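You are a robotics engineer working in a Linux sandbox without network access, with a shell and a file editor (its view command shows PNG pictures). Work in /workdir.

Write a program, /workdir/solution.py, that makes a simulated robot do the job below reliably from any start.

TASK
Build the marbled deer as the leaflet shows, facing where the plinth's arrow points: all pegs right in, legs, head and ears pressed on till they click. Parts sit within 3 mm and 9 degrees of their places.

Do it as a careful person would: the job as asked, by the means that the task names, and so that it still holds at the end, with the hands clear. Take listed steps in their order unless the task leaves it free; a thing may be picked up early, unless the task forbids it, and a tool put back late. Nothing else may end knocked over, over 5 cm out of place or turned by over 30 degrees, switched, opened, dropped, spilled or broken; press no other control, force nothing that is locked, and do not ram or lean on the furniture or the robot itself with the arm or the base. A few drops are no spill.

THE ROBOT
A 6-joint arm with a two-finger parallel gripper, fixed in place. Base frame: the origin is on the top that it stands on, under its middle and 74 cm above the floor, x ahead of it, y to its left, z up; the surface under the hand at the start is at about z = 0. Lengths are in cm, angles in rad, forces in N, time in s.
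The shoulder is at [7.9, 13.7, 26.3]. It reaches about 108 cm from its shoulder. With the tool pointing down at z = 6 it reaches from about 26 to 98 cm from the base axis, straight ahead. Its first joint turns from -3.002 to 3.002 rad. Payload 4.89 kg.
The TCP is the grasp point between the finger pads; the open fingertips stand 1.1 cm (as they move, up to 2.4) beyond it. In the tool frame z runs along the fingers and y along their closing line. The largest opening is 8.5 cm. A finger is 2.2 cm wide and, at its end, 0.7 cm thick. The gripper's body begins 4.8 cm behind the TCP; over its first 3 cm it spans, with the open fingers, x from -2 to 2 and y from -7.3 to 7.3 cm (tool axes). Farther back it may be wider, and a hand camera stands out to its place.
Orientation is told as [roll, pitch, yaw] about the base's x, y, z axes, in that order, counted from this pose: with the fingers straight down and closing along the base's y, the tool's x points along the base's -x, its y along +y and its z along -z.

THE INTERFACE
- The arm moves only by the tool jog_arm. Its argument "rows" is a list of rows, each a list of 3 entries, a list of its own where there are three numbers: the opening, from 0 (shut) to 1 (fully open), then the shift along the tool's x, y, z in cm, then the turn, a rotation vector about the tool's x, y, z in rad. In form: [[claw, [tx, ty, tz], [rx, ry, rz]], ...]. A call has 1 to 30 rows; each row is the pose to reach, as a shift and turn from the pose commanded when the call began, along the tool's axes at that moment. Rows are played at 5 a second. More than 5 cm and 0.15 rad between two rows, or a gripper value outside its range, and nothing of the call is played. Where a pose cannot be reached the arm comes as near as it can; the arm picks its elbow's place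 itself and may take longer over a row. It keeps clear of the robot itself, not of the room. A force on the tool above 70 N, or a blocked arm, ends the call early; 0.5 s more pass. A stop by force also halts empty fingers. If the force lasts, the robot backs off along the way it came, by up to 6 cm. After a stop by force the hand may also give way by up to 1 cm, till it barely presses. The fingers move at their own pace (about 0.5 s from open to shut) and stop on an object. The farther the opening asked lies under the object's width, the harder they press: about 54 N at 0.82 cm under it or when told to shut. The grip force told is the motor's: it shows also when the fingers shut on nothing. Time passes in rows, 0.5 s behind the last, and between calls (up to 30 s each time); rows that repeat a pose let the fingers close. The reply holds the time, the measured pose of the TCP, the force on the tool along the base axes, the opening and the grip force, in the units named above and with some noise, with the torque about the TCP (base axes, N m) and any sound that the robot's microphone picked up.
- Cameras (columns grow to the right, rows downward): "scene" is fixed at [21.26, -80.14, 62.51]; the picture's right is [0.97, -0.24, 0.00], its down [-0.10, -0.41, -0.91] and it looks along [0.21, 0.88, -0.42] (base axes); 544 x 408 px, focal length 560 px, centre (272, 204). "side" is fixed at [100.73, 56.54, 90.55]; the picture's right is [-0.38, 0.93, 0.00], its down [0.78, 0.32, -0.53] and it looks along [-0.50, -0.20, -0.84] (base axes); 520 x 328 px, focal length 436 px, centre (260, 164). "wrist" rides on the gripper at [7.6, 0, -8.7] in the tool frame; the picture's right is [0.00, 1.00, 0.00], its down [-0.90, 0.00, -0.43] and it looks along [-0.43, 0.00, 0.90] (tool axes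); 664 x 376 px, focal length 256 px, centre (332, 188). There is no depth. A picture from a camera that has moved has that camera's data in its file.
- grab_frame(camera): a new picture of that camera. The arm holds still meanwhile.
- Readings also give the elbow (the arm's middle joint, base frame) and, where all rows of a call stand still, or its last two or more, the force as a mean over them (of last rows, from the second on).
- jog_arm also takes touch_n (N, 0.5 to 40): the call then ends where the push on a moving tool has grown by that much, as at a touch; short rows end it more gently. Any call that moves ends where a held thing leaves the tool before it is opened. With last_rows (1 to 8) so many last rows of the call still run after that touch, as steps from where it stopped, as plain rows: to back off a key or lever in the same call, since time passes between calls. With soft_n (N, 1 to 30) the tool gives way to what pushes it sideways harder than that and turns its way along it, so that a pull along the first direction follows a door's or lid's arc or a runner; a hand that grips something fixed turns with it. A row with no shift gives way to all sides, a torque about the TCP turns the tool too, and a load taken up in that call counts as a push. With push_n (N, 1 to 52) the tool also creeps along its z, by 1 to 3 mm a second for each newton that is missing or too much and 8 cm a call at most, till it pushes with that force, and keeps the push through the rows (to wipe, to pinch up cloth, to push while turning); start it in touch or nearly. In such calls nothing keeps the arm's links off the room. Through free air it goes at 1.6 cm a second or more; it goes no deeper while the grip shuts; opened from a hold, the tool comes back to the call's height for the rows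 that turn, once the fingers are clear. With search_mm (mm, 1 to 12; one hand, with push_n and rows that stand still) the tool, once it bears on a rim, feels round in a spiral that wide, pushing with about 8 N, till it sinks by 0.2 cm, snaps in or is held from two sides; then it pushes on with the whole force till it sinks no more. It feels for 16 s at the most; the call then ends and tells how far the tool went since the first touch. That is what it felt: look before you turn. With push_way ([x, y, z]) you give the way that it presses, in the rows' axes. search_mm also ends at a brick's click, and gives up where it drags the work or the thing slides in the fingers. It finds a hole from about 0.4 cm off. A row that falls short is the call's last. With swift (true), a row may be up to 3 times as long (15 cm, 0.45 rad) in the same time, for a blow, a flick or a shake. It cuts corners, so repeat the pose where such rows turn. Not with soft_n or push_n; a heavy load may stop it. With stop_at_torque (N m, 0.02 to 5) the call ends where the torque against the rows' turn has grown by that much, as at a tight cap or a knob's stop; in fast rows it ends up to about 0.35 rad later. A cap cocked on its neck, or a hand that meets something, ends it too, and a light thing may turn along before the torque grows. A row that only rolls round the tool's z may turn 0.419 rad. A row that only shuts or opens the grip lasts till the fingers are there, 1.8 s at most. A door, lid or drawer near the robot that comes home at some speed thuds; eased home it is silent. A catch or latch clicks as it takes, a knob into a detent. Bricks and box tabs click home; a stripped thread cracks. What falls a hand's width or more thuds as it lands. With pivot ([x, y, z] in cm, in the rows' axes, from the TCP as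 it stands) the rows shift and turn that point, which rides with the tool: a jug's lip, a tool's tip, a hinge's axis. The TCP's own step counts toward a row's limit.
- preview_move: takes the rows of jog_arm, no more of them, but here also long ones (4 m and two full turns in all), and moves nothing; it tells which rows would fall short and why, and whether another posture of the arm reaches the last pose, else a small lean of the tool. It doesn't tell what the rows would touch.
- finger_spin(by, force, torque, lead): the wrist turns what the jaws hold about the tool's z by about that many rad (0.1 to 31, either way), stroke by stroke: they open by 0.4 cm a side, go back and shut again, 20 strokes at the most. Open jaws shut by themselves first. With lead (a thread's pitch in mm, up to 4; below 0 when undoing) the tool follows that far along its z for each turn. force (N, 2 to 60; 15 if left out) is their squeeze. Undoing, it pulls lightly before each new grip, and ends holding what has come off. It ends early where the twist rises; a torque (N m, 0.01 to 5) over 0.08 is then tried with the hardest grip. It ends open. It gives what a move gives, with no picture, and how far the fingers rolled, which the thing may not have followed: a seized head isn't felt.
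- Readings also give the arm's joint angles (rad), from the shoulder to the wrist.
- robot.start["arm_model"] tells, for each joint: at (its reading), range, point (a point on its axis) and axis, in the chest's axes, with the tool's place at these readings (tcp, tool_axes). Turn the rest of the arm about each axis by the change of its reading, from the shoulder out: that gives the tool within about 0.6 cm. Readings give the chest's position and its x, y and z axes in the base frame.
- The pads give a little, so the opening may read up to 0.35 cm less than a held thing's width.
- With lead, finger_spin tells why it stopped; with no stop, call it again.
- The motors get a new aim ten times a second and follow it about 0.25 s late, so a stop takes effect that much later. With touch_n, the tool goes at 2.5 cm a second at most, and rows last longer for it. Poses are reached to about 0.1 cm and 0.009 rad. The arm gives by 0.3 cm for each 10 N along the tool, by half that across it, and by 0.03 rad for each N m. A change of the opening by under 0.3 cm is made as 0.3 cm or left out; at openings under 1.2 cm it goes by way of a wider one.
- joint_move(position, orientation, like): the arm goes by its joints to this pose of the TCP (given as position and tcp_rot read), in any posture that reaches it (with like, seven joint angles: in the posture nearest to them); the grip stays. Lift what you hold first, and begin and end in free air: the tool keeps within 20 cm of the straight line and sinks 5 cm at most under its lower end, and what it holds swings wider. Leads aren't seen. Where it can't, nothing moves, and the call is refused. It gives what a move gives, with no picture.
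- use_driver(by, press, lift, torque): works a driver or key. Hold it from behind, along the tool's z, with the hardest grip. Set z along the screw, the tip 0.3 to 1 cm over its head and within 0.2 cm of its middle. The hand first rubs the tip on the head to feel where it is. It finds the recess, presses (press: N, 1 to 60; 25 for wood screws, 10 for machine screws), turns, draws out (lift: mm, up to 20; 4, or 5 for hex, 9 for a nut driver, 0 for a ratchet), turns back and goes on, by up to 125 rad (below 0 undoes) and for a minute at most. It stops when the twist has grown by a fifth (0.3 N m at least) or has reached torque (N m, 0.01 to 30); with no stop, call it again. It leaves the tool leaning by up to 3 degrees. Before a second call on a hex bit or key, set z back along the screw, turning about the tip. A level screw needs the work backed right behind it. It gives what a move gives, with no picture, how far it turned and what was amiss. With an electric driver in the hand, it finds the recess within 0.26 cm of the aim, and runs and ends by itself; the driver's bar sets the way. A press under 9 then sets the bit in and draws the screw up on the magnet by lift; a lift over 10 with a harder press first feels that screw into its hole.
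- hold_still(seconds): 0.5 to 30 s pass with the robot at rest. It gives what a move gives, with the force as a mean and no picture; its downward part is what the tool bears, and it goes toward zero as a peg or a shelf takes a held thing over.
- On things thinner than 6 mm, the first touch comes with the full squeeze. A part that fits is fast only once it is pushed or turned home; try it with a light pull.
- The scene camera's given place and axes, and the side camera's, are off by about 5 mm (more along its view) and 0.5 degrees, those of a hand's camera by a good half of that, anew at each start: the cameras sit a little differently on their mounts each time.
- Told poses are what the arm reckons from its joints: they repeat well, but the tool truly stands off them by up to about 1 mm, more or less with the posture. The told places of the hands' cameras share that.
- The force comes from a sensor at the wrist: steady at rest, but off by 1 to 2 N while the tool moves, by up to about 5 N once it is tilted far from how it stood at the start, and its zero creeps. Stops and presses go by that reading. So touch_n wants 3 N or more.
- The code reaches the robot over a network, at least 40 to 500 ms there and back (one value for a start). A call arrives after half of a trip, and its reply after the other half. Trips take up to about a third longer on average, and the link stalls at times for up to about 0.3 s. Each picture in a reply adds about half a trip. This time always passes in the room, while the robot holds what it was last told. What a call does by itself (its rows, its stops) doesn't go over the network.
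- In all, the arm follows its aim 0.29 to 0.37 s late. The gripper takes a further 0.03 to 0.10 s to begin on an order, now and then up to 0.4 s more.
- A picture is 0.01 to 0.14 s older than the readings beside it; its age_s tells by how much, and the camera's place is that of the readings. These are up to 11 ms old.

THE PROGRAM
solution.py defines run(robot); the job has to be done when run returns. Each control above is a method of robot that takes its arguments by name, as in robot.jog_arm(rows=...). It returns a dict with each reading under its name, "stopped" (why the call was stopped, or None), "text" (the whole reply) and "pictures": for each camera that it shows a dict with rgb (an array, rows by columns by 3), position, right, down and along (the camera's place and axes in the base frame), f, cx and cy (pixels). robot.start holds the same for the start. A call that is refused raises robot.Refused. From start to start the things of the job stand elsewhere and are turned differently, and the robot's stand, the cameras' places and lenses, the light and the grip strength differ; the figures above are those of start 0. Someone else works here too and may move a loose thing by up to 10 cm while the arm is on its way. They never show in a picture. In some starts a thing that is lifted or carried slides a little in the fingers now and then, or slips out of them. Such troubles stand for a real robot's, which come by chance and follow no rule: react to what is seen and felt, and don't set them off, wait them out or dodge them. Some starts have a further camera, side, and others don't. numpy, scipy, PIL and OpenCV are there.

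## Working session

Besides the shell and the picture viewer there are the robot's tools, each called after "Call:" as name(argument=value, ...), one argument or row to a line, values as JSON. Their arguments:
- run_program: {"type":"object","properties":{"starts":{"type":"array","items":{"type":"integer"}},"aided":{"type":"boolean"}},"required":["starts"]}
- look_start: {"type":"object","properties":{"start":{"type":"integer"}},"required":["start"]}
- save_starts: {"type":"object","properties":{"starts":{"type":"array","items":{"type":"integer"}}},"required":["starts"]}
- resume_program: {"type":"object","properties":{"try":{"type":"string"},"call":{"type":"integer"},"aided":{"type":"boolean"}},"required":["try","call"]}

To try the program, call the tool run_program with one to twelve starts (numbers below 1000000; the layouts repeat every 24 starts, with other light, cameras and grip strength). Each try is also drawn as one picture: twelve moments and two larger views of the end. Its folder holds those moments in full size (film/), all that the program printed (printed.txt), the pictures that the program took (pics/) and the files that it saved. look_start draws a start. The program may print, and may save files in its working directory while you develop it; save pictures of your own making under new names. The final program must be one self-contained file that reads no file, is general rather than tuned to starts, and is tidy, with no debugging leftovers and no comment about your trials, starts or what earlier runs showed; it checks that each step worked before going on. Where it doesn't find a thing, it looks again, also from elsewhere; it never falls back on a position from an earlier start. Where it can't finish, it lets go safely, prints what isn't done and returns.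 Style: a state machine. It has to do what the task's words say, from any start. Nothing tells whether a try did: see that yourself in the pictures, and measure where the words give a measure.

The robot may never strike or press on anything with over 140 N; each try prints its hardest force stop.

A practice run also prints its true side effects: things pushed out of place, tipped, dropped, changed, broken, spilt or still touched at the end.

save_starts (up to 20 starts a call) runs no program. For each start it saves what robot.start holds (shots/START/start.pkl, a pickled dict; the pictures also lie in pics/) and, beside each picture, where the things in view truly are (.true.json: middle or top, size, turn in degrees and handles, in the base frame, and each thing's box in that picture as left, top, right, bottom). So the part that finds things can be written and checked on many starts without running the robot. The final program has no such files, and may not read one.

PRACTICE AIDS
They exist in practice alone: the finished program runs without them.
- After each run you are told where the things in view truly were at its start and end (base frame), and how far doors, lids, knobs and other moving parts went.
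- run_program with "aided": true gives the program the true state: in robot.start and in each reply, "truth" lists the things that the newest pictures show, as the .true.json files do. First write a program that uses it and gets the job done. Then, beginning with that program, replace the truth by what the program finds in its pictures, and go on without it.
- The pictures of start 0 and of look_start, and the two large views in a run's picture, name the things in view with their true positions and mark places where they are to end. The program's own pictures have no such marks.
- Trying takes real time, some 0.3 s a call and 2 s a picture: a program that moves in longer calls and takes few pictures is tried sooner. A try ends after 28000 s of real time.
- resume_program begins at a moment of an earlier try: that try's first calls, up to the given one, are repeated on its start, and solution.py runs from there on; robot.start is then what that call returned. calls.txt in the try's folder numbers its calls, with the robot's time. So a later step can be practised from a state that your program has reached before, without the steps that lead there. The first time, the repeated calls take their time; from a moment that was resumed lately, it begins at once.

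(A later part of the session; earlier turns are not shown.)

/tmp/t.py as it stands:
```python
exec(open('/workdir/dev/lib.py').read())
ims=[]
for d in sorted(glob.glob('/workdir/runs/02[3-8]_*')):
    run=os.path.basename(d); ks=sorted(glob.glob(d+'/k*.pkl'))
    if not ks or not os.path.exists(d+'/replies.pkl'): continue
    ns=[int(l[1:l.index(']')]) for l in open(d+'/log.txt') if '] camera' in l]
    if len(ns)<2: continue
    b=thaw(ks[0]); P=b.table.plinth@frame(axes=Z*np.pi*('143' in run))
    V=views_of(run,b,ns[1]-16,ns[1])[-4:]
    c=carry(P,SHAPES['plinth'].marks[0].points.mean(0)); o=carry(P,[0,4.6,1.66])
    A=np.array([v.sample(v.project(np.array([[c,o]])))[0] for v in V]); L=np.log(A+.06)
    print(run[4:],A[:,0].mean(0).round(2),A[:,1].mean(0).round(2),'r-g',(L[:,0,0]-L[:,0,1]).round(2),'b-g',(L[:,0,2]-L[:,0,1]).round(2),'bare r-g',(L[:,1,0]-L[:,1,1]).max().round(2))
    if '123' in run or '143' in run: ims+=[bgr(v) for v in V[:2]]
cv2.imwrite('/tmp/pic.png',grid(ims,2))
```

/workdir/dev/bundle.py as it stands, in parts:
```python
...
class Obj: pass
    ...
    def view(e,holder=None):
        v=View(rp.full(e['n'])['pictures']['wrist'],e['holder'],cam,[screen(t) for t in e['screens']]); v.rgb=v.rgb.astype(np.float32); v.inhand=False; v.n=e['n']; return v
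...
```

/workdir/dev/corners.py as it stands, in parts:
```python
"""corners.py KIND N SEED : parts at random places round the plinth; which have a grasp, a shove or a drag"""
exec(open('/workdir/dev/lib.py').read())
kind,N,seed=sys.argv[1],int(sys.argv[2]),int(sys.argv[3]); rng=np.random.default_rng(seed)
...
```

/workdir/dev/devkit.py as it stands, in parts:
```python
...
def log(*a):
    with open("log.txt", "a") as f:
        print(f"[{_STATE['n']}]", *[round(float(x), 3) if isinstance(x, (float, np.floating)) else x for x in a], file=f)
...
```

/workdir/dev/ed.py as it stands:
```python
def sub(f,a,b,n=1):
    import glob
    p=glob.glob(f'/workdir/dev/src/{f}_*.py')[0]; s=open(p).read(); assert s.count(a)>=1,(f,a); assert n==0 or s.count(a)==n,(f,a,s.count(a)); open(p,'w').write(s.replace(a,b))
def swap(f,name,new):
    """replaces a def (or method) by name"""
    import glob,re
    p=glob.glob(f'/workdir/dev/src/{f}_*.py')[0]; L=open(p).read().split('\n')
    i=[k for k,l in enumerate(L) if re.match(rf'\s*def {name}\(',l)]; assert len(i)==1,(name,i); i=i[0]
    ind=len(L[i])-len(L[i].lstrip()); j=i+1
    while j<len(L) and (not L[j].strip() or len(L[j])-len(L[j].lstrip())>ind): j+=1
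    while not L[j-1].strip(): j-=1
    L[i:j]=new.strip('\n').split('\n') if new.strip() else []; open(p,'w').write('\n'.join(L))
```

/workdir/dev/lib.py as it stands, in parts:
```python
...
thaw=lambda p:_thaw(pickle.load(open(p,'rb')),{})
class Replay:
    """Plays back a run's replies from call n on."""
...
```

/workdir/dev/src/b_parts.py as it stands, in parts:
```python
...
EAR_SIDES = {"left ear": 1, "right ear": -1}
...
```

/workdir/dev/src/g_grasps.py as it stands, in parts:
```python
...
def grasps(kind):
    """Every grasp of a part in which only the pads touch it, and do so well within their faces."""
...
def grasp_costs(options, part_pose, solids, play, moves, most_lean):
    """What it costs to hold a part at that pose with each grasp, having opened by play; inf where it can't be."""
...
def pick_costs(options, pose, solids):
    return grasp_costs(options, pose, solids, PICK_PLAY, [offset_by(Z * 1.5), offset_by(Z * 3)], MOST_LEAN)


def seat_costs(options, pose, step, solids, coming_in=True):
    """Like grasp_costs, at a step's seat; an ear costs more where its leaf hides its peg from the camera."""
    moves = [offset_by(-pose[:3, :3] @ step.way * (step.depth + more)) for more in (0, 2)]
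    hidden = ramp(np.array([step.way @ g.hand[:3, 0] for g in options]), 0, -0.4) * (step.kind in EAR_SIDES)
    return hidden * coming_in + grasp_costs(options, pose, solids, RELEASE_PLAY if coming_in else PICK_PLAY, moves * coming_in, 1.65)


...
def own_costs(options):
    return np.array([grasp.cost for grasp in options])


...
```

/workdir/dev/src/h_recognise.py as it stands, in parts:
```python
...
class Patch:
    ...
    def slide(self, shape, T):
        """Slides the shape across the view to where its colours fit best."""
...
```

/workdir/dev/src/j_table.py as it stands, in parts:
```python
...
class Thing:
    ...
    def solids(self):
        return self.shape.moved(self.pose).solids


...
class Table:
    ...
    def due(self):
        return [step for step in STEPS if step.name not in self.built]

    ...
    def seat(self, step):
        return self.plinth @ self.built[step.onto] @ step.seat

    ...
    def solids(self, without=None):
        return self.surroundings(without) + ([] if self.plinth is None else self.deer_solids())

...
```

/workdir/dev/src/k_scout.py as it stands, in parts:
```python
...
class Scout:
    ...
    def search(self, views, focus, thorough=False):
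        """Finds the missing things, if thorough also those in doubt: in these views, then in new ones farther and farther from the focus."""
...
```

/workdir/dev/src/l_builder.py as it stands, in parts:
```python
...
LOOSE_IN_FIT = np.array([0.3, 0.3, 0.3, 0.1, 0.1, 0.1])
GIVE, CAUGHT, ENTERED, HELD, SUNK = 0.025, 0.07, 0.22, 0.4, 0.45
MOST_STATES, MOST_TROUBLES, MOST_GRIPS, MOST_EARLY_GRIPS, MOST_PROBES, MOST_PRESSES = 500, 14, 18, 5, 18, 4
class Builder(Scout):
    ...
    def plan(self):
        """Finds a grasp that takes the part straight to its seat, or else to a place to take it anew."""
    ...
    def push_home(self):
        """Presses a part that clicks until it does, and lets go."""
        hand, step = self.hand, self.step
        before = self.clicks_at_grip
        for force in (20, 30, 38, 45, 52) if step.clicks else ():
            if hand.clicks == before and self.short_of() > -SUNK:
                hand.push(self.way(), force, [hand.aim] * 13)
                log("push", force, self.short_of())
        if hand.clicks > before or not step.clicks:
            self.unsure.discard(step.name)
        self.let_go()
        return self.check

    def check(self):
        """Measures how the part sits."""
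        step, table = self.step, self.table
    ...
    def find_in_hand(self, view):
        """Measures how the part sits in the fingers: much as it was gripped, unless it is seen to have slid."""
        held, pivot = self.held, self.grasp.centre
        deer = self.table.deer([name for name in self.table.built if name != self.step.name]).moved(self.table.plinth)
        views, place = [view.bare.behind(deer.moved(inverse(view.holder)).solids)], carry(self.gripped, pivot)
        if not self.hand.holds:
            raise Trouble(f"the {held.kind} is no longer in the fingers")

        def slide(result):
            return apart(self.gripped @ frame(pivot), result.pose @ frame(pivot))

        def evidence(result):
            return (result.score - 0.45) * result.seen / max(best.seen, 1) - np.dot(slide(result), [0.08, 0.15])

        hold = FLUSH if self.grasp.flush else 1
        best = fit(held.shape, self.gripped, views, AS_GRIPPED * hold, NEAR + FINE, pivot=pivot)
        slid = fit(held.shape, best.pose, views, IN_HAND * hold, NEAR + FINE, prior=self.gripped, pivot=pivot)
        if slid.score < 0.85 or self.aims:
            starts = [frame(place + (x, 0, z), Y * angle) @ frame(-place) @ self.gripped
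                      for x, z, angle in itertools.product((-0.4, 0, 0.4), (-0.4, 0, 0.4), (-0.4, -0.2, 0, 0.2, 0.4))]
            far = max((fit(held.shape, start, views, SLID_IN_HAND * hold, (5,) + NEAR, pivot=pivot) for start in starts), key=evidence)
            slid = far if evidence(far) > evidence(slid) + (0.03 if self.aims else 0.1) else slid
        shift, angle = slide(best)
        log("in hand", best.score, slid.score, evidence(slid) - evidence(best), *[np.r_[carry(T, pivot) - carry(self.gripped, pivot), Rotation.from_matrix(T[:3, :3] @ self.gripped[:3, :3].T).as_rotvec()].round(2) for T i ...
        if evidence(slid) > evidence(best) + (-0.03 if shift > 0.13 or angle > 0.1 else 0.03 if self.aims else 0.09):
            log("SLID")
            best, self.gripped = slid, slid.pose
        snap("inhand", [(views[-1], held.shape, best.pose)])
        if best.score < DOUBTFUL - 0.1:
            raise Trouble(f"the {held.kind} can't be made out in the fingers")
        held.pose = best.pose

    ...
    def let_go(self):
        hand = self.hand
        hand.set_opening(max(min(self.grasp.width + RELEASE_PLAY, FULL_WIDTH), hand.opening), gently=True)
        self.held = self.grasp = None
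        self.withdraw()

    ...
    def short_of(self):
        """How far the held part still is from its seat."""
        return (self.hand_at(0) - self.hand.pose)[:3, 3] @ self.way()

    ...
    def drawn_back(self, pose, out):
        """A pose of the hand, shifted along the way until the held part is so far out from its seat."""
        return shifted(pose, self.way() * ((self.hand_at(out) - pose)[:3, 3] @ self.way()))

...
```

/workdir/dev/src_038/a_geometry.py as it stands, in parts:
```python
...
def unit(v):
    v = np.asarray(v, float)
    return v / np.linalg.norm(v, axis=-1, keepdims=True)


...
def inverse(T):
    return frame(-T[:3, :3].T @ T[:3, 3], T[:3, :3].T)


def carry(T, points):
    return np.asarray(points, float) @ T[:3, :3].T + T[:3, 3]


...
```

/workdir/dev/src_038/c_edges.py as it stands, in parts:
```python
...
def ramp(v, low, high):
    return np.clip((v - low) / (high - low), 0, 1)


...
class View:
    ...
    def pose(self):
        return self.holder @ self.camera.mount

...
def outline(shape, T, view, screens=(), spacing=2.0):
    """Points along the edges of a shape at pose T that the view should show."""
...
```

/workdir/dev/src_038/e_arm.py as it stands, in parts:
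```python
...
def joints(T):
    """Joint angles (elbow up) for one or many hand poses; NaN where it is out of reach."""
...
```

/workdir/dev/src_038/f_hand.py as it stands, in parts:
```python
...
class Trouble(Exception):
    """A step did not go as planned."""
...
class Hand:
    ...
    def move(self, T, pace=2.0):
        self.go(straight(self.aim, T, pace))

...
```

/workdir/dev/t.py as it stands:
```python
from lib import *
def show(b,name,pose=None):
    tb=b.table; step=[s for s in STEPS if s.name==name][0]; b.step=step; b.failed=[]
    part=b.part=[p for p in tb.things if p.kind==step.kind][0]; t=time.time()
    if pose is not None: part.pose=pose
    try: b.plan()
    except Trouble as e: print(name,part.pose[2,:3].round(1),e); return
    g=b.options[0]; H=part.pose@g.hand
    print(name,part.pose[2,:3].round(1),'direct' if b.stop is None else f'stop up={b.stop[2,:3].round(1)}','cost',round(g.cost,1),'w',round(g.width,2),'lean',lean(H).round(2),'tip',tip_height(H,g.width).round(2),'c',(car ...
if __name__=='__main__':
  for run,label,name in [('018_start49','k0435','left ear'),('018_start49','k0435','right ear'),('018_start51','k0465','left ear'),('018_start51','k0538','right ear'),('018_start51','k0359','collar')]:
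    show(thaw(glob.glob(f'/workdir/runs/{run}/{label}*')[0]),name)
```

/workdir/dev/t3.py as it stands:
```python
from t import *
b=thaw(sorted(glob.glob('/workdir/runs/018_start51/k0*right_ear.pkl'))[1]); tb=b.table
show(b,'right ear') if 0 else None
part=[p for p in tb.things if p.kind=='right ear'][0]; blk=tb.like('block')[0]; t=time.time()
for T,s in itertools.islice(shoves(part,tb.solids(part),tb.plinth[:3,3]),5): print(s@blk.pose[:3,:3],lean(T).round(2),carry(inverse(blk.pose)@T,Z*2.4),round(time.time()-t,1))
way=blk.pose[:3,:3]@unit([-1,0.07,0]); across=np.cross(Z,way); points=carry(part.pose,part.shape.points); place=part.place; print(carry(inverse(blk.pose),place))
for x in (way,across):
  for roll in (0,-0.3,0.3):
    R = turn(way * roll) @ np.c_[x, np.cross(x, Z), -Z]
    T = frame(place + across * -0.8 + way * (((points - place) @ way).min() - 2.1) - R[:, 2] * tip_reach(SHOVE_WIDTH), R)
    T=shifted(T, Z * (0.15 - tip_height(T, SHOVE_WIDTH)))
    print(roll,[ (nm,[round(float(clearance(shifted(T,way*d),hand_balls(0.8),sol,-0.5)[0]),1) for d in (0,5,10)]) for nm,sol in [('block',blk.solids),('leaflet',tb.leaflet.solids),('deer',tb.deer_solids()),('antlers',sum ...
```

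View /tmp/a.png

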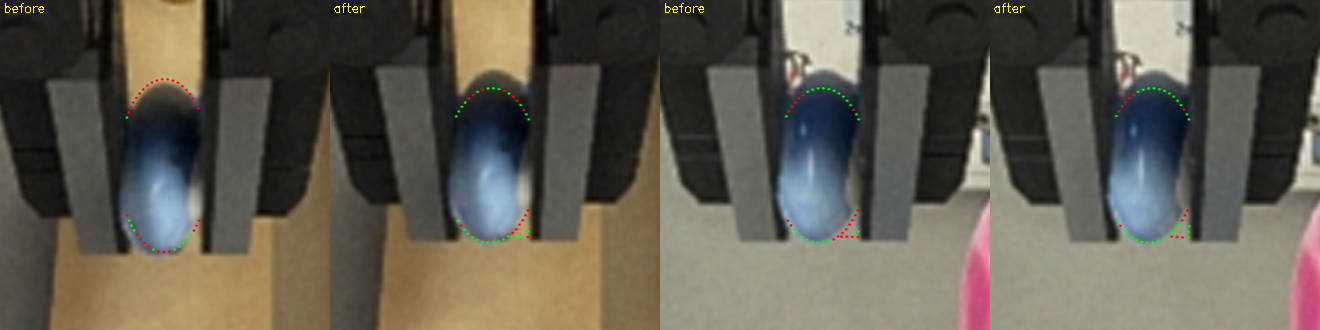

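```bash
cd /workdir; cat > /tmp/t16.py <<'E'
import glob,re
for d in sorted(glob.glob('/workdir/runs/0[234][0-9]_*')):
    if d.split('/')[-1]<'027': continue
    step='';cur='';last=0;w=''
    for l in open(d+'/log.txt').read().split('\n')[:4000]:
        m=re.match(r'\[(\d+)\] (.*)',l)
        if not m: continue
        t=m[2]
        if t.startswith('====='): step=t[6:].split('  ')[0]
        if t.startswith('grasp'): w=t.split()[3]
        if t.startswith('touch '): cur+=f' {t.split()[1]}:{float(t.split()[2]):.2f}'
        if 'snap' in t and cur: cur+=' SNAP'
        if t.startswith('push '): last=float(t.split()[2]); cur+=f' P{t.split()[1]}:{last:.2f}'
        if t.startswith(('TROUBLE','CHECK')):
            if ' P' in cur and 'SNAP' not in cur: print(d[-12:-9].strip('/'),d[-3:],step[:9],w,cur[-110:],'=>',t[:72])
            cur='';last=0
E
python3 /tmp/t16.py; echo; echo "--- big SLID verdicts"; cat > /tmp/t17.py <<'E'
import glob,re,numpy as np
for d in sorted(glob.glob('/workdir/runs/0[234][0-9]_*')):
    if d.split('/')[-1]<'031': continue
    step='';w='';prev='';pend=None
    for l in open(d+'/log.txt').read().split('\n')[:4000]:
        m=re.match(r'\[(\d+)\] (.*)',l)
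        if not m: continue
        t=m[2]
        if t.startswith('====='): step=t[6:].split('  ')[0]
        if t.startswith('grasp'): w=t.split()[3]
        if t=='SLID':
            v=np.array(re.findall(r'\[(.*?)\]',prev)[1].split(),float)
            if np.linalg.norm(v[:3])>.3 or np.linalg.norm(v[3:])>.15: pend=(pend or '')+f"{d[-12:-9].strip('/')} {d[-3:]} {m[1]} {step[:12]} w{w} {' '.join(prev.split()[2:5])} d{np.linalg.norm(v[:3]):.2f} a{np.linalg.norm(v[3:]):.2f};"
        if pend and t.startswith('touch '): pend+=f' {float(t.split()[2]):.2f}' if len(pend)<150 else ''
        if pend and t.startswith(('TROUBLE','CHECK','inspect')): print(pend,'=>',t[:40]); pend=None
        prev=t
E
python3 /tmp/t17.py
```

```text
028 140 right ear 1.222  4:0.50 7:0.48 10:0.45 13:0.38 P20:-0.81 P30:-2.21 P38:-2.40 P45:-3.72 P52:-9.25 => CHECK right ear 0.146 86.0 [ 0.147 -0.304  1.679 -0.06  -0.192 -0.081] d
028 143 left leg 4.047  4:0.17 P20:0.12 P30:-0.02 P38:-0.03 P45:-0.04 P52:-0.19 => CHECK left leg 0.933 343.0 [-0.022  0.019  0.084 -0.002  0.002  0.087] d
028 143 left leg 4.047  4:0.09 P20:0.06 P30:-0.07 P38:-0.10 P45:-0.11 P52:-0.12 => CHECK left leg 0.93 289.0 [ 0.034  0.042 -0.102 -0.001  0.001  0.05 ] de
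028 143 left leg 4.047  4:-0.10 P20:-0.12 P30:-0.14 P38:-0.14 P45:-0.15 P52:-0.15 => CHECK left leg 0.929 281.0 [ 0.038  0.043 -0.101 -0.002  0.001  0.042] d
028 143 left leg 4.047  4:-0.10 P20:-0.12 P30:-0.18 P38:-0.19 P45:-0.20 P52:-0.21 => CHECK left leg 0.939 284.0 [ 0.062  0.056 -0.111 -0.002 -0.     0.031] d
028 143 left leg 4.047  4:-0.11 P20:-0.14 P30:-0.16 P38:-0.17 P45:-0.18 P52:-0.19 => CHECK left leg 0.923 286.0 [-0.024  0.026 -0.075 -0.004 -0.005 -0.004] d
028 143 right leg 4.047  4:0.13 P20:0.08 P30:0.08 P38:-0.36 P45:-0.40 P52:-0.43 => CHECK right leg 0.879 140.0 [-0.096  0.014 -0.075  0.002  0.008  0.049] 
028 143 right leg 4.047  4:-0.08 P20:-0.10 P30:-0.11 P38:-0.12 P45:-0.12 P52:-0.12 => CHECK right leg 0.921 252.0 [-0.073  0.019 -0.098 -0.002  0.005  0.055] 
028 143 right leg 4.047  4:-0.10 P20:-0.12 P30:-0.13 P38:-0.13 P45:-0.14 P52:-0.14 => CHECK right leg 0.918 257.0 [-0.057  0.013 -0.106 -0.004  0.003  0.032] 
028 143 right leg 4.047  4:-0.11 P20:-0.12 P30:-0.15 P38:-0.16 P45:-0.16 P52:-0.17 => CHECK right leg 0.907 256.0 [-0.046  0.015 -0.094 -0.003  0.003  0.016] 
028 143 right leg 4.047  4:-0.09 P20:-0.12 P30:-0.15 P38:-0.15 P45:-0.15 P52:-0.15 => CHECK right leg 0.924 279.0 [ 0.011  0.048 -0.108 -0.     0.005  0.038] 
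031 140 right ear 1.222  4:0.36 7:0.31 P20:-1.30 => CHECK right ear 0.022 114.0 [-0.015 -0.078  0.002 -0.006  0.001 -0.015] 
038 212 right ear 1.222  4:0.41 7:0.37 10:0.23 P20:-1.92 => CHECK right ear 0.021 113.0 [ 0.033 -0.054 -0.02  -0.002 -0.001 -0.006] 

--- big SLID verdicts
031 129 984 right antler w0.95 0.67 0.802 0.107 d0.32 a0.03; 0.87 0.86 0.87 0.87 0.88 0.88 0.86 0.86 0.87 0.87 0.88 0.88 0.87 0.87 0.86 0.86 0.86 0.86 => CHECK right antler 0.877 202.0 [ 0.042 -
031 140 448 tail w2.232 0.0 0.635 0.676 d0.40 a0.20; => TROUBLE aim the tail sits so in the fing
031 140 718 right ear w1.222 0.445 0.734 0.292 d0.36 a0.30; 0.36 0.31 => CHECK right ear 0.022 114.0 [-0.015 -0.0
031 144 248 body w1.21 0.427 0.73 0.245 d0.67 a0.00; 1.19 1.15 1.15 -0.09 => CHECK body 0.859 412.0 [ 0.013 -0.072  0
031 145 566 left ear w2.058 0.449 0.936 0.393 d0.57 a0.20; => inspect left ear 0.919 [-0.21  0.97  0.1
033 149 377 tail w2.232 0.238 0.779 0.622 d0.35 a0.00; 1.60 1.60 1.60 1.60 1.45 1.39 0.78 0.75 0.69 => CHECK tail 0.973 70.0 [ 0.134  0.588 -0.
033 150 563 left antler w0.95 0.661 0.889 0.157 d0.48 a0.04; 0.87 0.87 0.87 0.86 0.87 0.87 0.87 0.86 0.86 0.86 0.87 0.87 0.85 0.85 0.84 0.84 0.86 0.86 => CHECK left antler 0.884 218.0 [ 0.039  0
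035 162 291 body w1.21 0.066 0.669 0.463 d1.39 a0.06;035 162 298 body w1.21 0.589 0.889 0.266 d0.37 a0.05; 0.03 => CHECK body 0.96 486.0 [-0.021  0.047 -0.
037 165 1193 right antler w0.95 0.727 0.809 0.125 d0.45 a0.03; 0.39 0.38 0.36 0.35 => CHECK right antler 0.925 220.0 [ 0.053  
038 193 580 body w1.21 0.469 0.96 0.371 d0.68 a0.01; -0.11 => CHECK body 0.964 408.0 [ 0.044 -0.029 -0
038 201 588 left ear w2.099 0.495 0.921 0.358 d0.17 a0.35; => inspect left ear 0.845 [-0.24 -0.96  0.1
038 202 560 left ear w2.058 0.386 0.587 0.154 d0.48 a0.11; 1.13 1.12 1.06 1.05 1.16 1.17 1.08 => TROUBLE insert the part slipped out of t
038 212 757 right ear w1.222 0.434 0.772 0.291 d0.42 a0.26; 0.41 0.37 0.23 => CHECK right ear 0.021 113.0 [ 0.033 -0.0
```

```bash
cd /workdir; grep -n "^def outline" -A3 dev/src/c_edges.py; cat > /tmp/e5.py <<'E'
from ed import *
sub('g','''    hidden = ramp(np.array([step.way @ g.hand[:3, 0] for g in options]), 0, -0.4) * (step.kind in EAR_SIDES)
    return hidden * coming_in + grasp_costs(''','''    tip = step.peg + step.way * step.depth
    hidden = ramp(np.array([unit(tip - g.centre) @ g.hand[:3, 0] for g in options]), 0, -0.2) * (step.kind in EAR_SIDES)
    return hidden * coming_in + grasp_costs(''')
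sub('l','''            raise Trouble(f"the {held.kind} is no longer in the fingers")
''','''            raise Trouble(f"the {held.kind} is no longer in the fingers")
        shown, whole = (len(outline(held.shape, held.pose, one, ()).points) for one in (views[0], view.bare))
        if shown < whole / 2:
            log("hidden in hand", shown, whole)
            return
''')
sub('l','''        if evidence(slid) > evidence(best) + (-0.03 if shift > 0.13 or angle > 0.1 else 0.03 if self.aims else 0.09):
''','''        proof = 0.03 if self.aims else 0.09 + 0.25 * max(slide(slid)[0] - 0.15, 0)
        if evidence(slid) > evidence(best) + (-0.03 if shift > 0.13 or angle > 0.1 else proof):
''')
sub('l','''"""Measures how the part sits in the fingers: much as it was gripped, unless it is seen to have slid."""''',
'''"""Measures how the part sits in the fingers, if the deer doesn't hide it: much as it was gripped, unless it is seen to have slid."""''')
sub('l','''        if hand.clicks > before or not step.clicks:
            self.unsure.discard(step.name)
        self.let_go()''','''        if hand.clicks > before or not step.clicks:
            self.unsure.discard(step.name)
        elif self.short_of() < -PAST and not self.presses[step.name] and hand.holds:
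            del self.table.built[step.name]
            hand.move(self.drawn_back(hand.aim, step.depth + 2.0), 0.3)
            raise Trouble(f"the {step.name} has missed its socket")
        self.let_go()''')
sub('l','GIVE, CAUGHT, ENTERED, HELD, SUNK = 0.025, 0.07, 0.22, 0.4, 0.45','GIVE, CAUGHT, ENTERED, HELD, SUNK, PAST = 0.025, 0.07, 0.22, 0.4, 0.45, 0.75')
E
PYTHONPATH=dev python3 /tmp/e5.py; cat > /tmp/t18.py <<'E'
exec(open('/workdir/dev/lib.py').read())
import io,contextlib
for pat in ('038_start212/k0740*','031_start140/k0701*','035_start158/k*right_ear*','037_start165/k1054*'):
  for f in sorted(glob.glob('/workdir/runs/'+pat))[:1]:
    b=thaw(f); step=b.table.due()[0]
    b.step=step;b.part=[p for p in b.table.things if p.kind==step.kind][0];b.part.score=2;b.failed=[]
    with contextlib.redirect_stdout(io.StringIO()): st=b.plan()
    print(f[14:],st.__name__,b.stop is not None,[(round(g.cost,1),round(g.width,1),carry(inverse(g.hand),(0,0,-1.14)).round(1).tolist()) for g in b.options[:4]])
f='/workdir/runs/038_start197/'+[x for x in sorted(os.listdir('/workdir/runs/038_start197')) if x.endswith('tail.pkl')][0]
b=thaw(f); b.hand.robot=Replay('038_start197',int(os.path.basename(f)[1:5])); b.step=None; s=b.choose
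try:
    for _ in range(6): s=s(); print('->',s.__name__)
except Exception as e: print(repr(e))
E
OMP_NUM_THREADS=1 python3 /tmp/t18.py | cut -c1-220
```

```text
97:def outline(shape, T, view, screens=(), spacing=2.0):
98-    """Points along the edges of a shape at pose T that the view should show."""
99-    to_camera = inverse(view.pose) @ T
100-    eye = inverse(to_camera)[:3, 3]
038_start212/k0740_right_ear.pkl pick False [(np.float64(1.2), np.float64(1.2), [-1.7, 0.0, 4.3]), (np.float64(1.4), np.float64(1.2), [-2.1, 0.0, 3.9]), (np.float64(1.9), np.float64(1.2), [-2.5, 0.0, 3.5]), (np.float64(2
031_start140/k0701_right_ear.pkl pick False [(np.float64(1.2), np.float64(1.2), [-1.7, 0.0, 4.3]), (np.float64(1.4), np.float64(1.2), [-2.1, 0.0, 3.9]), (np.float64(1.8), np.float64(1.2), [-2.5, 0.0, 3.5]), (np.float64(2
035_start158/k0578_right_ear.pkl pick False [(np.float64(0.9), np.float64(1.2), [-0.1, 0.0, 5.0]), (np.float64(1.0), np.float64(1.2), [0.4, 0.0, 4.7]), (np.float64(1.1), np.float64(1.2), [-1.2, 0.0, 4.5]), (np.float64(1.
037_start165/k1054_right_ear.pkl pick False [(np.float64(0.7), np.float64(1.2), [1.2, 0.0, 4.1]), (np.float64(0.7), np.float64(1.2), [1.7, 0.0, 4.3]), (np.float64(1.0), np.float64(1.2), [2.1, 0.0, 3.9]), (np.float64(1.9)
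===== tail  27
-> examine
inspect tail 0.813 [ 0.   -0.    1.   -0.06] [('tail', 0.76, -1.0)]
   next to block 0.976 410.0 [ 0.04  0.05 -0.04  0.    0.   -0.  ]
-> plan
-> pick
grasp 4.1 width 2.232 line [-1. -0. -0.] along [ 0.   0.2 -1. ] lean 0.174
before grip 1.0 91.0 [ 0.005 -0.011 -0.002]
gripped -0.102
in hand 0.822 0.88 0.04 [-0.02  0.   -0.01 -0.01  0.01 -0.01] [-0.08  0.    0.04 -0.   -0.01 -0.01]
-> aim
in hand 0.871 0.916 0.042 [-0.02 -0.   -0.01  0.    0.01 -0.  ] [-0.06  0.    0.04 -0.    0.   -0.  ]
deer 0.946 796.0 [ 0.019  0.005 -0.035  0.     0.002 -0.005]
hidden in hand 0 98
deer 0.947 1426.0 [ 0.032  0.005 -0.025  0.     0.001 -0.007]
-> insert
EOFError('replay diverges at 401: jog_arm')
```

```bash
cd /workdir; cat > /tmp/t19.py <<'E'
exec(open('/workdir/dev/lib.py').read())
b=thaw(glob.glob('/workdir/runs/038_start212/k0740*')[0]); t=b.table; step=t.due()[0]
part=[p for p in t.things if p.kind==step.kind][0]; o=grasps(step.kind); solids=t.solids(part)
P=pick_costs(o,part.lying,solids); S=seat_costs(o,t.seat(step),step,solids); C=own_costs(o)
px=np.array([carry(inverse(g.hand),(0,0,-1.14))[0] for g in o]); w=np.array([g.width for g in o])
for lo,hi in ((-9,-1),(-1,0),(0,1),(1,9)):
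    m=(px>lo)&(px<=hi)&(w<1.3); tot=np.where(m,P+S+C,np.inf); i=tot.argmin()
    print(lo,hi,m.sum(),np.isfinite(P[m]).sum(),np.isfinite(S[m]).sum(),tot[i].round(2),P[i].round(2),S[i].round(2),C[i].round(2),px[i].round(1), joints(part.pose@o[i].hand).round(2))
print(step.name,t.seat(step)[:3,3],part.pose)
E
OMP_NUM_THREADS=1 python3 /tmp/t19.py | cut -c1-220; grep -n "^def joints" -A32 dev/src/e_arm.py
```

```text
-9 -1 3193 272 1162 1.18 0.01 1.04 0.13 -1.7 [ 1.24  0.97  1.14  2.01  1.6  -0.1 ]
-1 0 1586 40 400 2.11 0.36 1.0 0.75 -0.8 [ 1.24  0.9   1.32  2.3   1.59 -0.11]
0 1 1578 4 400 7.85 0.97 0.07 6.82 0.8 [1.3  0.99 1.12 2.05 1.78 2.95]
1 9 3193 26 1142 5.36 0.83 0.07 4.46 1.7 [1.3  0.97 1.16 2.07 1.78 2.95]
right ear [21.898 60.811 19.984] [[ 0.221 -0.974 -0.04  19.111]
 [ 0.972  0.224 -0.069 77.428]
 [ 0.076 -0.024  0.997  2.003]
 [ 0.     0.     0.     1.   ]]
17:def joints(T):
18-    """Joint angles (elbow up) for one or many hand poses; NaN where it is out of reach."""
19-    R = T[..., :3, :3]
20-    wrist = T[..., :3, 3] - HAND_LENGTH * R[..., 2] - BASE
21-    with np.errstate(invalid="ignore"):
22-        out = np.sqrt(wrist[..., 0] ** 2 + wrist[..., 1] ** 2 - SIDE_STEP ** 2)
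23-        q1 = np.arctan2(wrist[..., 1], wrist[..., 0]) - np.arctan2(SIDE_STEP, np.nan_to_num(out))
24-        R = about(Z, -q1) @ R
25-        q5 = np.arccos(np.clip(R[..., 1, 2], -1, 1))
26-        pitch = np.arctan2(-R[..., 0, 2], -R[..., 2, 2])
27-        x, z = out - WRIST_LINK * np.cos(pitch), wrist[..., 2] + WRIST_LINK * np.sin(pitch)
28-        q3 = np.arccos((x * x + z * z - UPPER_ARM ** 2 - FOREARM ** 2) / (2 * UPPER_ARM * FOREARM))
29-    q2 = np.arctan2(x, z) - np.arctan2(FOREARM * np.sin(q3), UPPER_ARM + FOREARM * np.cos(q3))
30-    roll = about(X, q5) @ about(Y, -pitch) @ R @ FLANGE.T
31-    return np.stack([q1, q2, q3, q2 + q3 - pitch, q5, np.arctan2(roll[..., 0, 2], roll[..., 0, 0])], -1)
32-
33-
34-def links(q):
35-    """For rows of joint angles: hand poses, and shoulder, elbow (two sides) and the three wrist points."""
36-    swing, pitch = about(Z, q[:, 0]), about(Y, q[:, 1] + q[:, 2] - q[:, 3])
37-    elbow = about(Y, q[:, 1]) @ (UPPER_ARM * Z)
38-    wrist = elbow + about(Y, q[:, 1] + q[:, 2]) @ (FOREARM * Z)
39-    side = SIDE_STEP * Y
40-    points = np.stack([side + 0 * elbow, elbow + side, elbow, wrist, wrist + side, wrist + side + pitch @ (WRIST_LINK * X)], 1)
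41-    points = BASE + points @ swing.transpose(0, 2, 1)
42-    T = np.tile(np.eye(4), (len(q), 1, 1))
43-    T[:, :3, :3] = swing @ pitch @ about(X, -q[:, 4]) @ about(Y, q[:, 5]) @ FLANGE
44-    T[:, :3, 3] = points[:, 5] + HAND_LENGTH * T[:, :3, 2]
45-    return T, points
46-
47-
48-def tip_reach(width):
49-    """How far the fingertips stand beyond the TCP: they swing forward as they close."""
```

```bash
cd /workdir; PYTHONPATH=dev python3 -c "
from ed import *
sub('l','log(\"in hand\", best.score, slid.score,','log(\"in hand\", best.seen, best.score, slid.score,')"; cat > /tmp/t20.py <<'E'
exec(open('/workdir/dev/lib.py').read())
import io,contextlib
run=sys.argv[1]
for f in sorted(glob.glob(f'/workdir/runs/{run}/k*.pkl'))[1:]:
    b=thaw(f); b.hand.robot=Replay(run,int(os.path.basename(f)[1:5])); b.step=None; s=b.choose
    out=io.StringIO()
    with contextlib.redirect_stdout(out):
        try:
            for _ in range(5): s=s()
        except Exception as e: pass
    L=out.getvalue().split('\n')
    print(os.path.basename(f),[l.split()[3] for l in L if l.startswith('grasp')],[' '.join(l.split()[2:5]) if l[0]=='i' else l for l in L if l.startswith(('in hand','hidden','SLID'))],flush=True)
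E
export OMP_NUM_THREADS=1; (timeout 560 python3 /tmp/t20.py 038_start212 > /tmp/o0 2>&1 & timeout 560 python3 /tmp/t20.py 038_start202 > /tmp/o1 2>&1; wait); cut -c1-170 /tmp/o0 /tmp/o1
```

```text
k0125_left_leg.pkl ['4.047'] ['154.0 0.928 0.927', '154.0 0.932 0.933', '155.0 0.91 0.902']
k0167_right_leg.pkl ['4.047'] ['156.0 0.413 0.91', 'SLID', '158.0 0.95 0.961', '96.0 0.903 0.905']
k0210_body.pkl ['1.21'] ['186.0 0.951 0.991', '186.0 0.905 0.915', '186.0 0.92 0.934']
k0262_left_arm.pkl ['2.624'] ['124.0 0.943 0.969', '123.0 0.966 0.969', '103.0 0.985 0.996']
k0300_right_arm.pkl ['2.624'] ['118.0 0.976 0.991', '122.0 0.981 0.98', '106.0 0.965 0.978']
k0338_tail.pkl ['2.232'] ['97.0 0.884 0.891', '97.0 0.799 0.83', 'hidden in hand 0 97']
k0410_tail.pkl ['2.232'] ['92.0 0.805 0.934', 'SLID', '93.0 0.833 0.825', '67.0 0.8 0.801']
k0461_collar.pkl ['4.98'] ['207.0 0.944 0.937', '207.0 0.864 0.86', '207.0 0.857 0.855']
k0503_head.pkl ['5.82'] ['330.0 0.9 0.903', '328.0 0.894 0.894', '330.0 0.889 0.889']
k0565_left_ear.pkl ['2.114'] []
k0619_left_ear.pkl [] []
k0699_left_ear.pkl ['2.058'] []
k0740_right_ear.pkl ['1.222'] ['29.0 0.434 0.772', 'SLID', '30.0 0.81 0.828', '31.0 0.724 0.814']
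k0826_right_ear.pkl ['2.099'] ['89.0 0.88 0.902', '88.0 0.914 0.927']
k0896_left_antler.pkl ['0.95'] ['82.0 0.81 0.81', '81.0 0.722 0.731', '80.0 0.694 0.674']
k0934_right_antler.pkl ['0.95'] ['105.0 0.851 0.863', '104.0 0.754 0.756', '103.0 0.73 0.746']
k0980_muzzle.pkl ['3.639'] ['115.0 0.899 0.891', '115.0 0.896 0.915']
k0120_left_leg.pkl ['4.047'] ['158.0 0.615 0.879', 'SLID', '150.0 0.831 0.915', '152.0 0.816 0.863']
k0161_right_leg.pkl ['4.047'] ['142.0 0.988 0.988', '141.0 0.956 0.967', '143.0 0.932 0.93']
k0201_body.pkl ['1.21'] ['133.0 0.902 0.919', '133.0 0.871 0.878', '133.0 0.921 0.923']
k0244_left_arm.pkl ['2.624'] ['119.0 0.918 0.949', '119.0 0.962 0.975', '105.0 0.911 0.959']
k0283_right_arm.pkl ['2.624'] ['117.0 0.947 0.956', '119.0 0.922 0.93', '116.0 0.864 0.888']
k0323_tail.pkl ['2.232'] ['93.0 0.84 0.924', '93.0 0.779 0.827', '77.0 0.833 0.823']
k0368_collar.pkl ['4.975'] ['192.0 0.947 0.957']
k0426_collar.pkl ['4.98'] ['200.0 0.934 0.931', '199.0 0.858 0.856', '201.0 0.945 0.947']
k0471_head.pkl ['5.82'] ['358.0 0.934 0.932', '365.0 0.473 0.893', 'SLID', '366.0 0.883 0.884']
k0531_left_ear.pkl ['2.058'] ['84.0 0.423 0.472', '82.0 0.417 0.479', '82.0 0.386 0.587']
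k0632_left_ear.pkl ['2.058'] ['129.0 0.919 0.932', '129.0 0.808 0.856']
k0702_right_ear.pkl ['2.058'] ['102.0 0.874 0.904']
k0764_right_ear.pkl ['2.058'] ['99.0 0.94 0.938', '100.0 0.913 0.892', '99.0 0.892 0.884']
k0806_left_antler.pkl ['0.95'] ['80.0 0.761 0.772', '82.0 0.665 0.655', '81.0 0.632 0.657']
k0845_right_antler.pkl ['0.95'] ['84.0 0.802 0.778', '82.0 0.683 0.686', '82.0 0.694 0.684']
k0882_muzzle.pkl ['3.639'] ['123.0 0.864 0.864', '112.0 0.837 0.851']
```

```bash
cd /workdir; cat > /tmp/e6.py <<'E'
from ed import *
sub('l','        if shown < whole / 2:\n','        if shown < whole / 2 or shown < 45 and not self.aims:\n')
sub('l',"if the deer doesn't hide it: much","if enough of it shows: much")
E
PYTHONPATH=dev python3 /tmp/e6.py; cat > /tmp/t21.py <<'E'
exec(open('/workdir/dev/lib.py').read())
f=glob.glob('/workdir/runs/038_start212/k0740*')[0]
b=thaw(f); b.hand.robot=Replay('038_start212',740); b.step=None; s=b.choose
try:
    for _ in range(5): s=s(); print('->',s.__name__)
except Exception as e: print(repr(e))
E
OMP_NUM_THREADS=1 python3 /tmp/t21.py | cut -c1-150; echo; awk -F'[][]' '$2>=540 && $2<=596' runs/038_start202/log.txt | cut -c1-170; ls runs/038_start202/s05[4-9]*; cat /tmp/t3.py | head -40
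```

```text
===== right ear  0
-> examine
inspect right ear 0.844 [ 0.07 -0.05  1.    1.98] [('right ear', 0.44, 0.0)]
   next to block 0.969 516.0 [ 0.01 -0.02 -0.02 -0.    0.   -0.  ]
   next to antler 0.933 321.0 [-0.01  0.01  0.06 -0.01 -0.    0.02]
-> plan
-> pick
grasp 1.2 width 1.222 line [0. 1. 0.] along [-0.2  0.  -1. ] lean 0.114
before grip 0.913 54.0 [ 0.042  0.057 -0.001]
gripped -0.072
hidden in hand 30 30
-> aim
hidden in hand 30 30
deer 0.893 987.0 [ 0.045 -0.036  0.02  -0.001  0.001 -0.   ]
EOFError('replay diverges at 767: jog_arm')

[540] before grip 0.912 112.0 [0.031 0.006 0.02 ]
[544] touched down -0.008
[547] gripped -0.388
[549] in hand 0.423 0.472 0.04 [ 0.01 -0.01  0.01  0.01  0.   -0.01] [ 0.03  0.01  0.06  0.01  0.02 -0.03]
[557] in hand 0.417 0.479 0.05 [-0.   -0.01 -0.    0.    0.   -0.  ] [ 0.01  0.01  0.03  0.    0.07 -0.02]
[557] deer 0.899 507.0 [-0.08   0.006 -0.074 -0.001  0.003 -0.001]
[560] in hand 0.386 0.587 0.154 [ 0.01 -0.02  0.01  0.    0.01  0.  ] [-0.12  0.    0.46 -0.   -0.07 -0.08]
[560] SLID
[560] deer 0.878 838.0 [-0.077 -0.03  -0.079 -0.002  0.003 -0.003]
[565] touch 4 1.128 [-0.149  0.127  1.11 ]
[568] touch 7 1.118 [-0.39   0.201  2.08 ]
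[569] probe [ 0.    0.16  0.   -0.    0.    0.  ]
[573] touch 4 1.058 [-0.446  0.012  0.89 ]
[576] touch 7 1.048 [0.133 0.164 1.201]
[577] probe [ 0.   -0.16  0.   -0.    0.    0.  ]
[582] touch 4 1.158 [-0.358 -0.169  1.029]
[585] touch 7 1.168 [-0.278 -0.491  1.628]
[586] probe [-0.16  0.    0.   -0.    0.    0.  ]
[591] touch 4 1.078 [-0.492  0.091  1.   ]
[594]    ! stopped in row 2: the held thing left the tool; the commanded pose is now the me ['heard: thud']
[594] TROUBLE insert the part slipped out of the fingers
runs/038_start202/s0540_pregrasp.jpg
runs/038_start202/s0549_inhand.jpg
runs/038_start202/s0557_inhand.jpg
runs/038_start202/s0557_seat.jpg
runs/038_start202/s0560_inhand.jpg
runs/038_start202/s0560_seat.jpg
import glob,re
for d in sorted(glob.glob('/workdir/runs/03[135]_*')):
    L=open(d+'/log.txt').read().split('\n'); step=''; cur=None; out=[]
    for l in L[:2500]:
        m=re.match(r'\[(\d+)\] (.*)',l)
        if not m: continue
        n,t=int(m[1]),m[2]
        if t.startswith('====='): step=t[6:15].strip()
        if t.startswith('inspect'): rest=re.search(r'\[(.*?)\]',t)[1]
        if 'ear' not in step: continue
        if t.startswith('grasp'):
            if cur: out.append(cur)
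            g=re.match(r'grasp (\S+) width (\S+) line (\[.*?\]) along (\[.*?\]) lean (\S+)',t)
            cur=f"{n:4d} {step[0]} c{g[1]} w{g[2][:4]} l{re.sub(' +',' ',g[3])} a{re.sub(' +',' ',g[4])} L{g[5][:4]} up[{' '.join(rest.split()[:3])}]"
        elif cur:
            if t.startswith('touched'): cur+=' T'
            if t.startswith('gripped'): cur+=' g'+t.split()[1]
            if t=='SLID': cur+=' SLID'
            if t.startswith('probe'): cur+=' p'
            if t.startswith('TROUBLE'): cur+=f' X{n}:'+t.split()[1]+'/'+t.split()[-5]; out.append(cur); cur=None
            elif t.startswith('CHECK'): cur+=' OK'; out.append(cur); cur=None
    if cur: out.append(cur)
    for o in out:
        if ' X' in o: print(d[-12:-9],d[-3:],o)
```

```bash
cd /workdir; sed -e "s/03\[135\]_\*/03[13578]_*/" -e "s/        if ' X' in o: print(d\[-12:-9\],d\[-3:\],o)/        print(d[-12:-9],d[-3:],o)/" /tmp/t3.py > /tmp/t22.py; python3 /tmp/t22.py > /tmp/o0; python3 - <<'E'
import re,collections,numpy as np
C=collections.defaultdict(lambda:[0,0,0])
for l in open('/tmp/o0'):
    w=re.search(r' w(\S+)',l)[1]; L=float(re.search(r' L(\S+)',l)[1]); up=np.array(re.search(r'up\[(.*?)\]',l)[1].split(),float)
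    line=np.array(re.search(r' l\[(.*?)\]',l)[1].split(),float)
    rest='up' if up[1]<-.8 else 'down' if up[1]>.8 else 'other'
    tilt=abs(line@up)
    key=(w,rest,'lean<.45' if L<.45 else 'lean<.8' if L<.8 else 'lean>.8')
    C[key][0]+=1
    if ' X' in l: C[key][1 if ':pick' in l else 2]+=1
for k in sorted(C): print(k,C[k])
E
grep "^38_\|^038" /tmp/o0 | grep " X" | cut -c1-170
```

```text
('0.71', 'down', 'lean<.45') [4, 0, 0]
('0.71', 'up', 'lean<.45') [1, 0, 0]
('0.71', 'up', 'lean<.8') [1, 0, 0]
('1.22', 'other', 'lean<.45') [4, 0, 0]
('2.05', 'down', 'lean<.45') [40, 8, 10]
('2.05', 'down', 'lean<.8') [9, 0, 0]
('2.05', 'down', 'lean>.8') [3, 1, 0]
('2.05', 'up', 'lean<.45') [1, 0, 0]
('2.05', 'up', 'lean>.8') [3, 1, 0]
('2.09', 'down', 'lean<.45') [32, 5, 6]
('2.09', 'down', 'lean<.8') [26, 2, 6]
('2.09', 'down', 'lean>.8') [11, 0, 3]
('2.09', 'up', 'lean<.45') [17, 3, 0]
('2.09', 'up', 'lean<.8') [5, 1, 1]
('2.09', 'up', 'lean>.8') [6, 0, 0]
('2.11', 'down', 'lean<.45') [6, 2, 1]
('5.06', 'down', 'lean<.45') [1, 0, 0]
('5.16', 'down', 'lean<.45') [14, 0, 2]
('5.16', 'up', 'lean<.45') [2, 0, 0]
('5.16', 'up', 'lean<.8') [1, 0, 0]
('5.17', 'down', 'lean<.45') [2, 1, 0]
('5.17', 'other', 'lean<.45') [1, 0, 0]
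('5.18', 'down', 'lean<.45') [1, 1, 0]
038 193  910 r c6.0 w2.09 l[ 0.7 -0.1 0.7] a[ 0.3 -0.9 -0.4] L0.59 up[0.18 0.98 0.08] T g-0.109 X921:aim/slipped
038 193 1050 r c4.6 w2.09 l[-0.7 -0.1 -0.7] a[ 0. 1. -0.2] L0.22 up[0.13 -0.99 0.04] T g-0.549 X1057:pick/right
038 193 1100 r c6.1 w2.09 l[-0.7 -0.1 -0.7] a[ 0.3 0.9 -0.4] L0.57 up[0.12 -0.99 0.04] T g-0.899 X1107:pick/right
038 193 1150 r c9.1 w2.09 l[-0.7 -0.1 -0.7] a[ 0. 1. -0.2] L0.22 up[0.12 -0.99 0.04] T g-0.419 X1159:pick/slipped
038 201  510 l c5.7 w2.05 l[ 0.7 0.2 -0.6] a[ 0.3 -1. -0. ] L0.1 up[-0.22 0.97 0.09] T g-0.098 X524:aim/slipped
038 201  676 r c6.7 w2.11 l[0.7 0. 0.7] a[-0. -1. 0.] L0.22 up[-0.12 0.98 -0.18] T g-0.844 X684:pick/right
038 201  729 r c7.2 w2.05 l[ 0.7 -0.2 0.6] a[-0.3 -1. -0. ] L0.11 up[0.19 0.98 0.08] T g-0.138 X741:aim/slipped
038 202  539 l c6.4 w2.05 l[ 0.7 0.2 -0.6] a[ 0.1 -1. -0.3] L0.23 up[-0.2 0.97 0.1] T g-0.388 SLID p p p X594:insert/slipped
038 202  710 r c5.3 w2.05 l[ 0.7 -0.2 0.6] a[-0.2 -1. -0.2] L0.05 up[0.2 0.97 0.1] T g-0.048 X728:aim/no
038 205   92 r c1.5 w2.09 l[-0.7 0.1 -0.7] a[-0.1 -1. -0.1] L0.09 up[0.18 0.98 0.08] T g-0.929 X99:pick/right
038 212  576 l c5.5 w2.11 l[-0.7 -0. 0.7] a[ 0. -1. 0.] L0.24 up[-0.22 0.97 0.1] T g-1.084 X584:pick/left
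038 212  655 l c5.3 w2.05 l[ 0.7 0.2 -0.6] a[ 0.2 -1. -0.2] L0.08 up[-0.22 0.97 0.08] T g-0.928 X662:pick/left
038 215  567 r c1.5 w2.09 l[ 0.7 -0.1 0.7] a[-0.1 -1. -0.1] L0.09 up[0.18 0.98 0.08] T g-0.879 X574:pick/right
038 215  619 r c4.2 w2.09 l[ 0.7 -0.1 0.7] a[-0.1 -1. -0.1] L0.09 up[0.18 0.98 0.06] T g-0.879 X626:pick/right
038 215  700 r c9.1 w2.09 l[-0.7 0.1 -0.7] a[ 0.3 -0.9 -0.4] L0.59 up[0.21 0.97 0.1] T g-0.179 SLID X718:aim/slipped
```

```bash
cd /workdir; grep -n "shown <" dev/src/l_builder.py; python3 dev/build.py final; python3 dev/lint.py; rm -rf dev/src_039; cp -r dev/src dev/src_039; cp solution.py dev/solution_039.py; md5sum solution.py; grep -n "def find_in_hand" -A36 solution.py; grep -n "def push_home" -A18 solution.py; tail -5 solution.py
```

```text
431:        if shown < whole / 2 or shown < 45 and not self.aims:
2793 lines
undefined set()
longest 149 0
['    r, g, b = np.moveaxis(np.log(np.maximum(rgb, 0) + 0.06), -1, 0)', '        pattern = cv2.GaussianBlur(np.log(view.rgb[..., 1] + 0.15), (0, 0), 2)']
6534b830a4d2e06359656edd44acab84  solution.py
2586:    def find_in_hand(self, view):
2587-        """Measures how the part sits in the fingers, if enough of it shows: much as it was gripped, unless it is seen to have slid."""
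2588-        held, pivot = self.held, self.grasp.centre
2589-        deer = self.table.deer([name for name in self.table.built if name != self.step.name]).moved(self.table.plinth)
2590-        views, place = [view.bare.behind(deer.moved(inverse(view.holder)).solids)], carry(self.gripped, pivot)
2591-        if not self.hand.holds:
2592-            raise Trouble(f"the {held.kind} is no longer in the fingers")
2593-        shown, whole = (len(outline(held.shape, held.pose, one, ()).points) for one in (views[0], view.bare))
2594-        if shown < whole / 2 or shown < 45 and not self.aims:
2595-            return
2596-
2597-        def slide(result):
2598-            return apart(self.gripped @ frame(pivot), result.pose @ frame(pivot))
2599-
2600-        def evidence(result):
2601-            return (result.score - 0.45) * result.seen / max(best.seen, 1) - np.dot(slide(result), [0.08, 0.15])
2602-
2603-        hold = FLUSH if self.grasp.flush else 1
2604-        best = fit(held.shape, self.gripped, views, AS_GRIPPED * hold, NEAR + FINE, pivot=pivot)
2605-        slid = fit(held.shape, best.pose, views, IN_HAND * hold, NEAR + FINE, prior=self.gripped, pivot=pivot)
2606-        if slid.score < 0.85 or self.aims:
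2607-            starts = [frame(place + (x, 0, z), Y * angle) @ frame(-place) @ self.gripped
2608-                      for x, z, angle in itertools.product((-0.4, 0, 0.4), (-0.4, 0, 0.4), (-0.4, -0.2, 0, 0.2, 0.4))]
2609-            far = max((fit(held.shape, start, views, SLID_IN_HAND * hold, (5,) + NEAR, pivot=pivot) for start in starts), key=evidence)
2610-            slid = far if evidence(far) > evidence(slid) + (0.03 if self.aims else 0.1) else slid
2611-        shift, angle = slide(best)
2612-        proof = 0.03 if self.aims else 0.09 + 0.25 * max(slide(slid)[0] - 0.15, 0)
2613-        if evidence(slid) > evidence(best) + (-0.03 if shift > 0.13 or angle > 0.1 else proof):
2614-            best, self.gripped = slid, slid.pose
2615-        if best.score < DOUBTFUL - 0.1:
2616-            raise Trouble(f"the {held.kind} can't be made out in the fingers")
2617-        held.pose = best.pose
2618-
2619-    def carry_to(self, pose):
2620-        if not self.travel_to_any([pose]):
2621-            raise NoWay(f"there is no way to carry the {self.held.kind}")
2622-
2403:    def push_home(self):
2404-        """Presses a part that clicks until it does, and lets go."""
2405-        hand, step = self.hand, self.step
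2406-        before = self.clicks_at_grip
2407-        for force in (20, 30, 38, 45, 52) if step.clicks else ():
2408-            if hand.clicks == before and self.short_of() > -SUNK:
2409-                hand.push(self.way(), force, [hand.aim] * 13)
2410-        if hand.clicks > before or not step.clicks:
2411-            self.unsure.discard(step.name)
2412-        elif self.short_of() < -PAST and not self.presses[step.name] and hand.holds:
2413-            del self.table.built[step.name]
2414-            hand.move(self.drawn_back(hand.aim, step.depth + 2.0), 0.3)
2415-            raise Trouble(f"the {step.name} has missed its socket")
2416-        self.let_go()
2417-        return self.check
2418-
2419-    def check(self):
2420-        """Measures how the part sits."""
2421-        step, table = self.step, self.table


def run(robot):
    builder = Builder(robot)
    builder.run(builder.survey)
```

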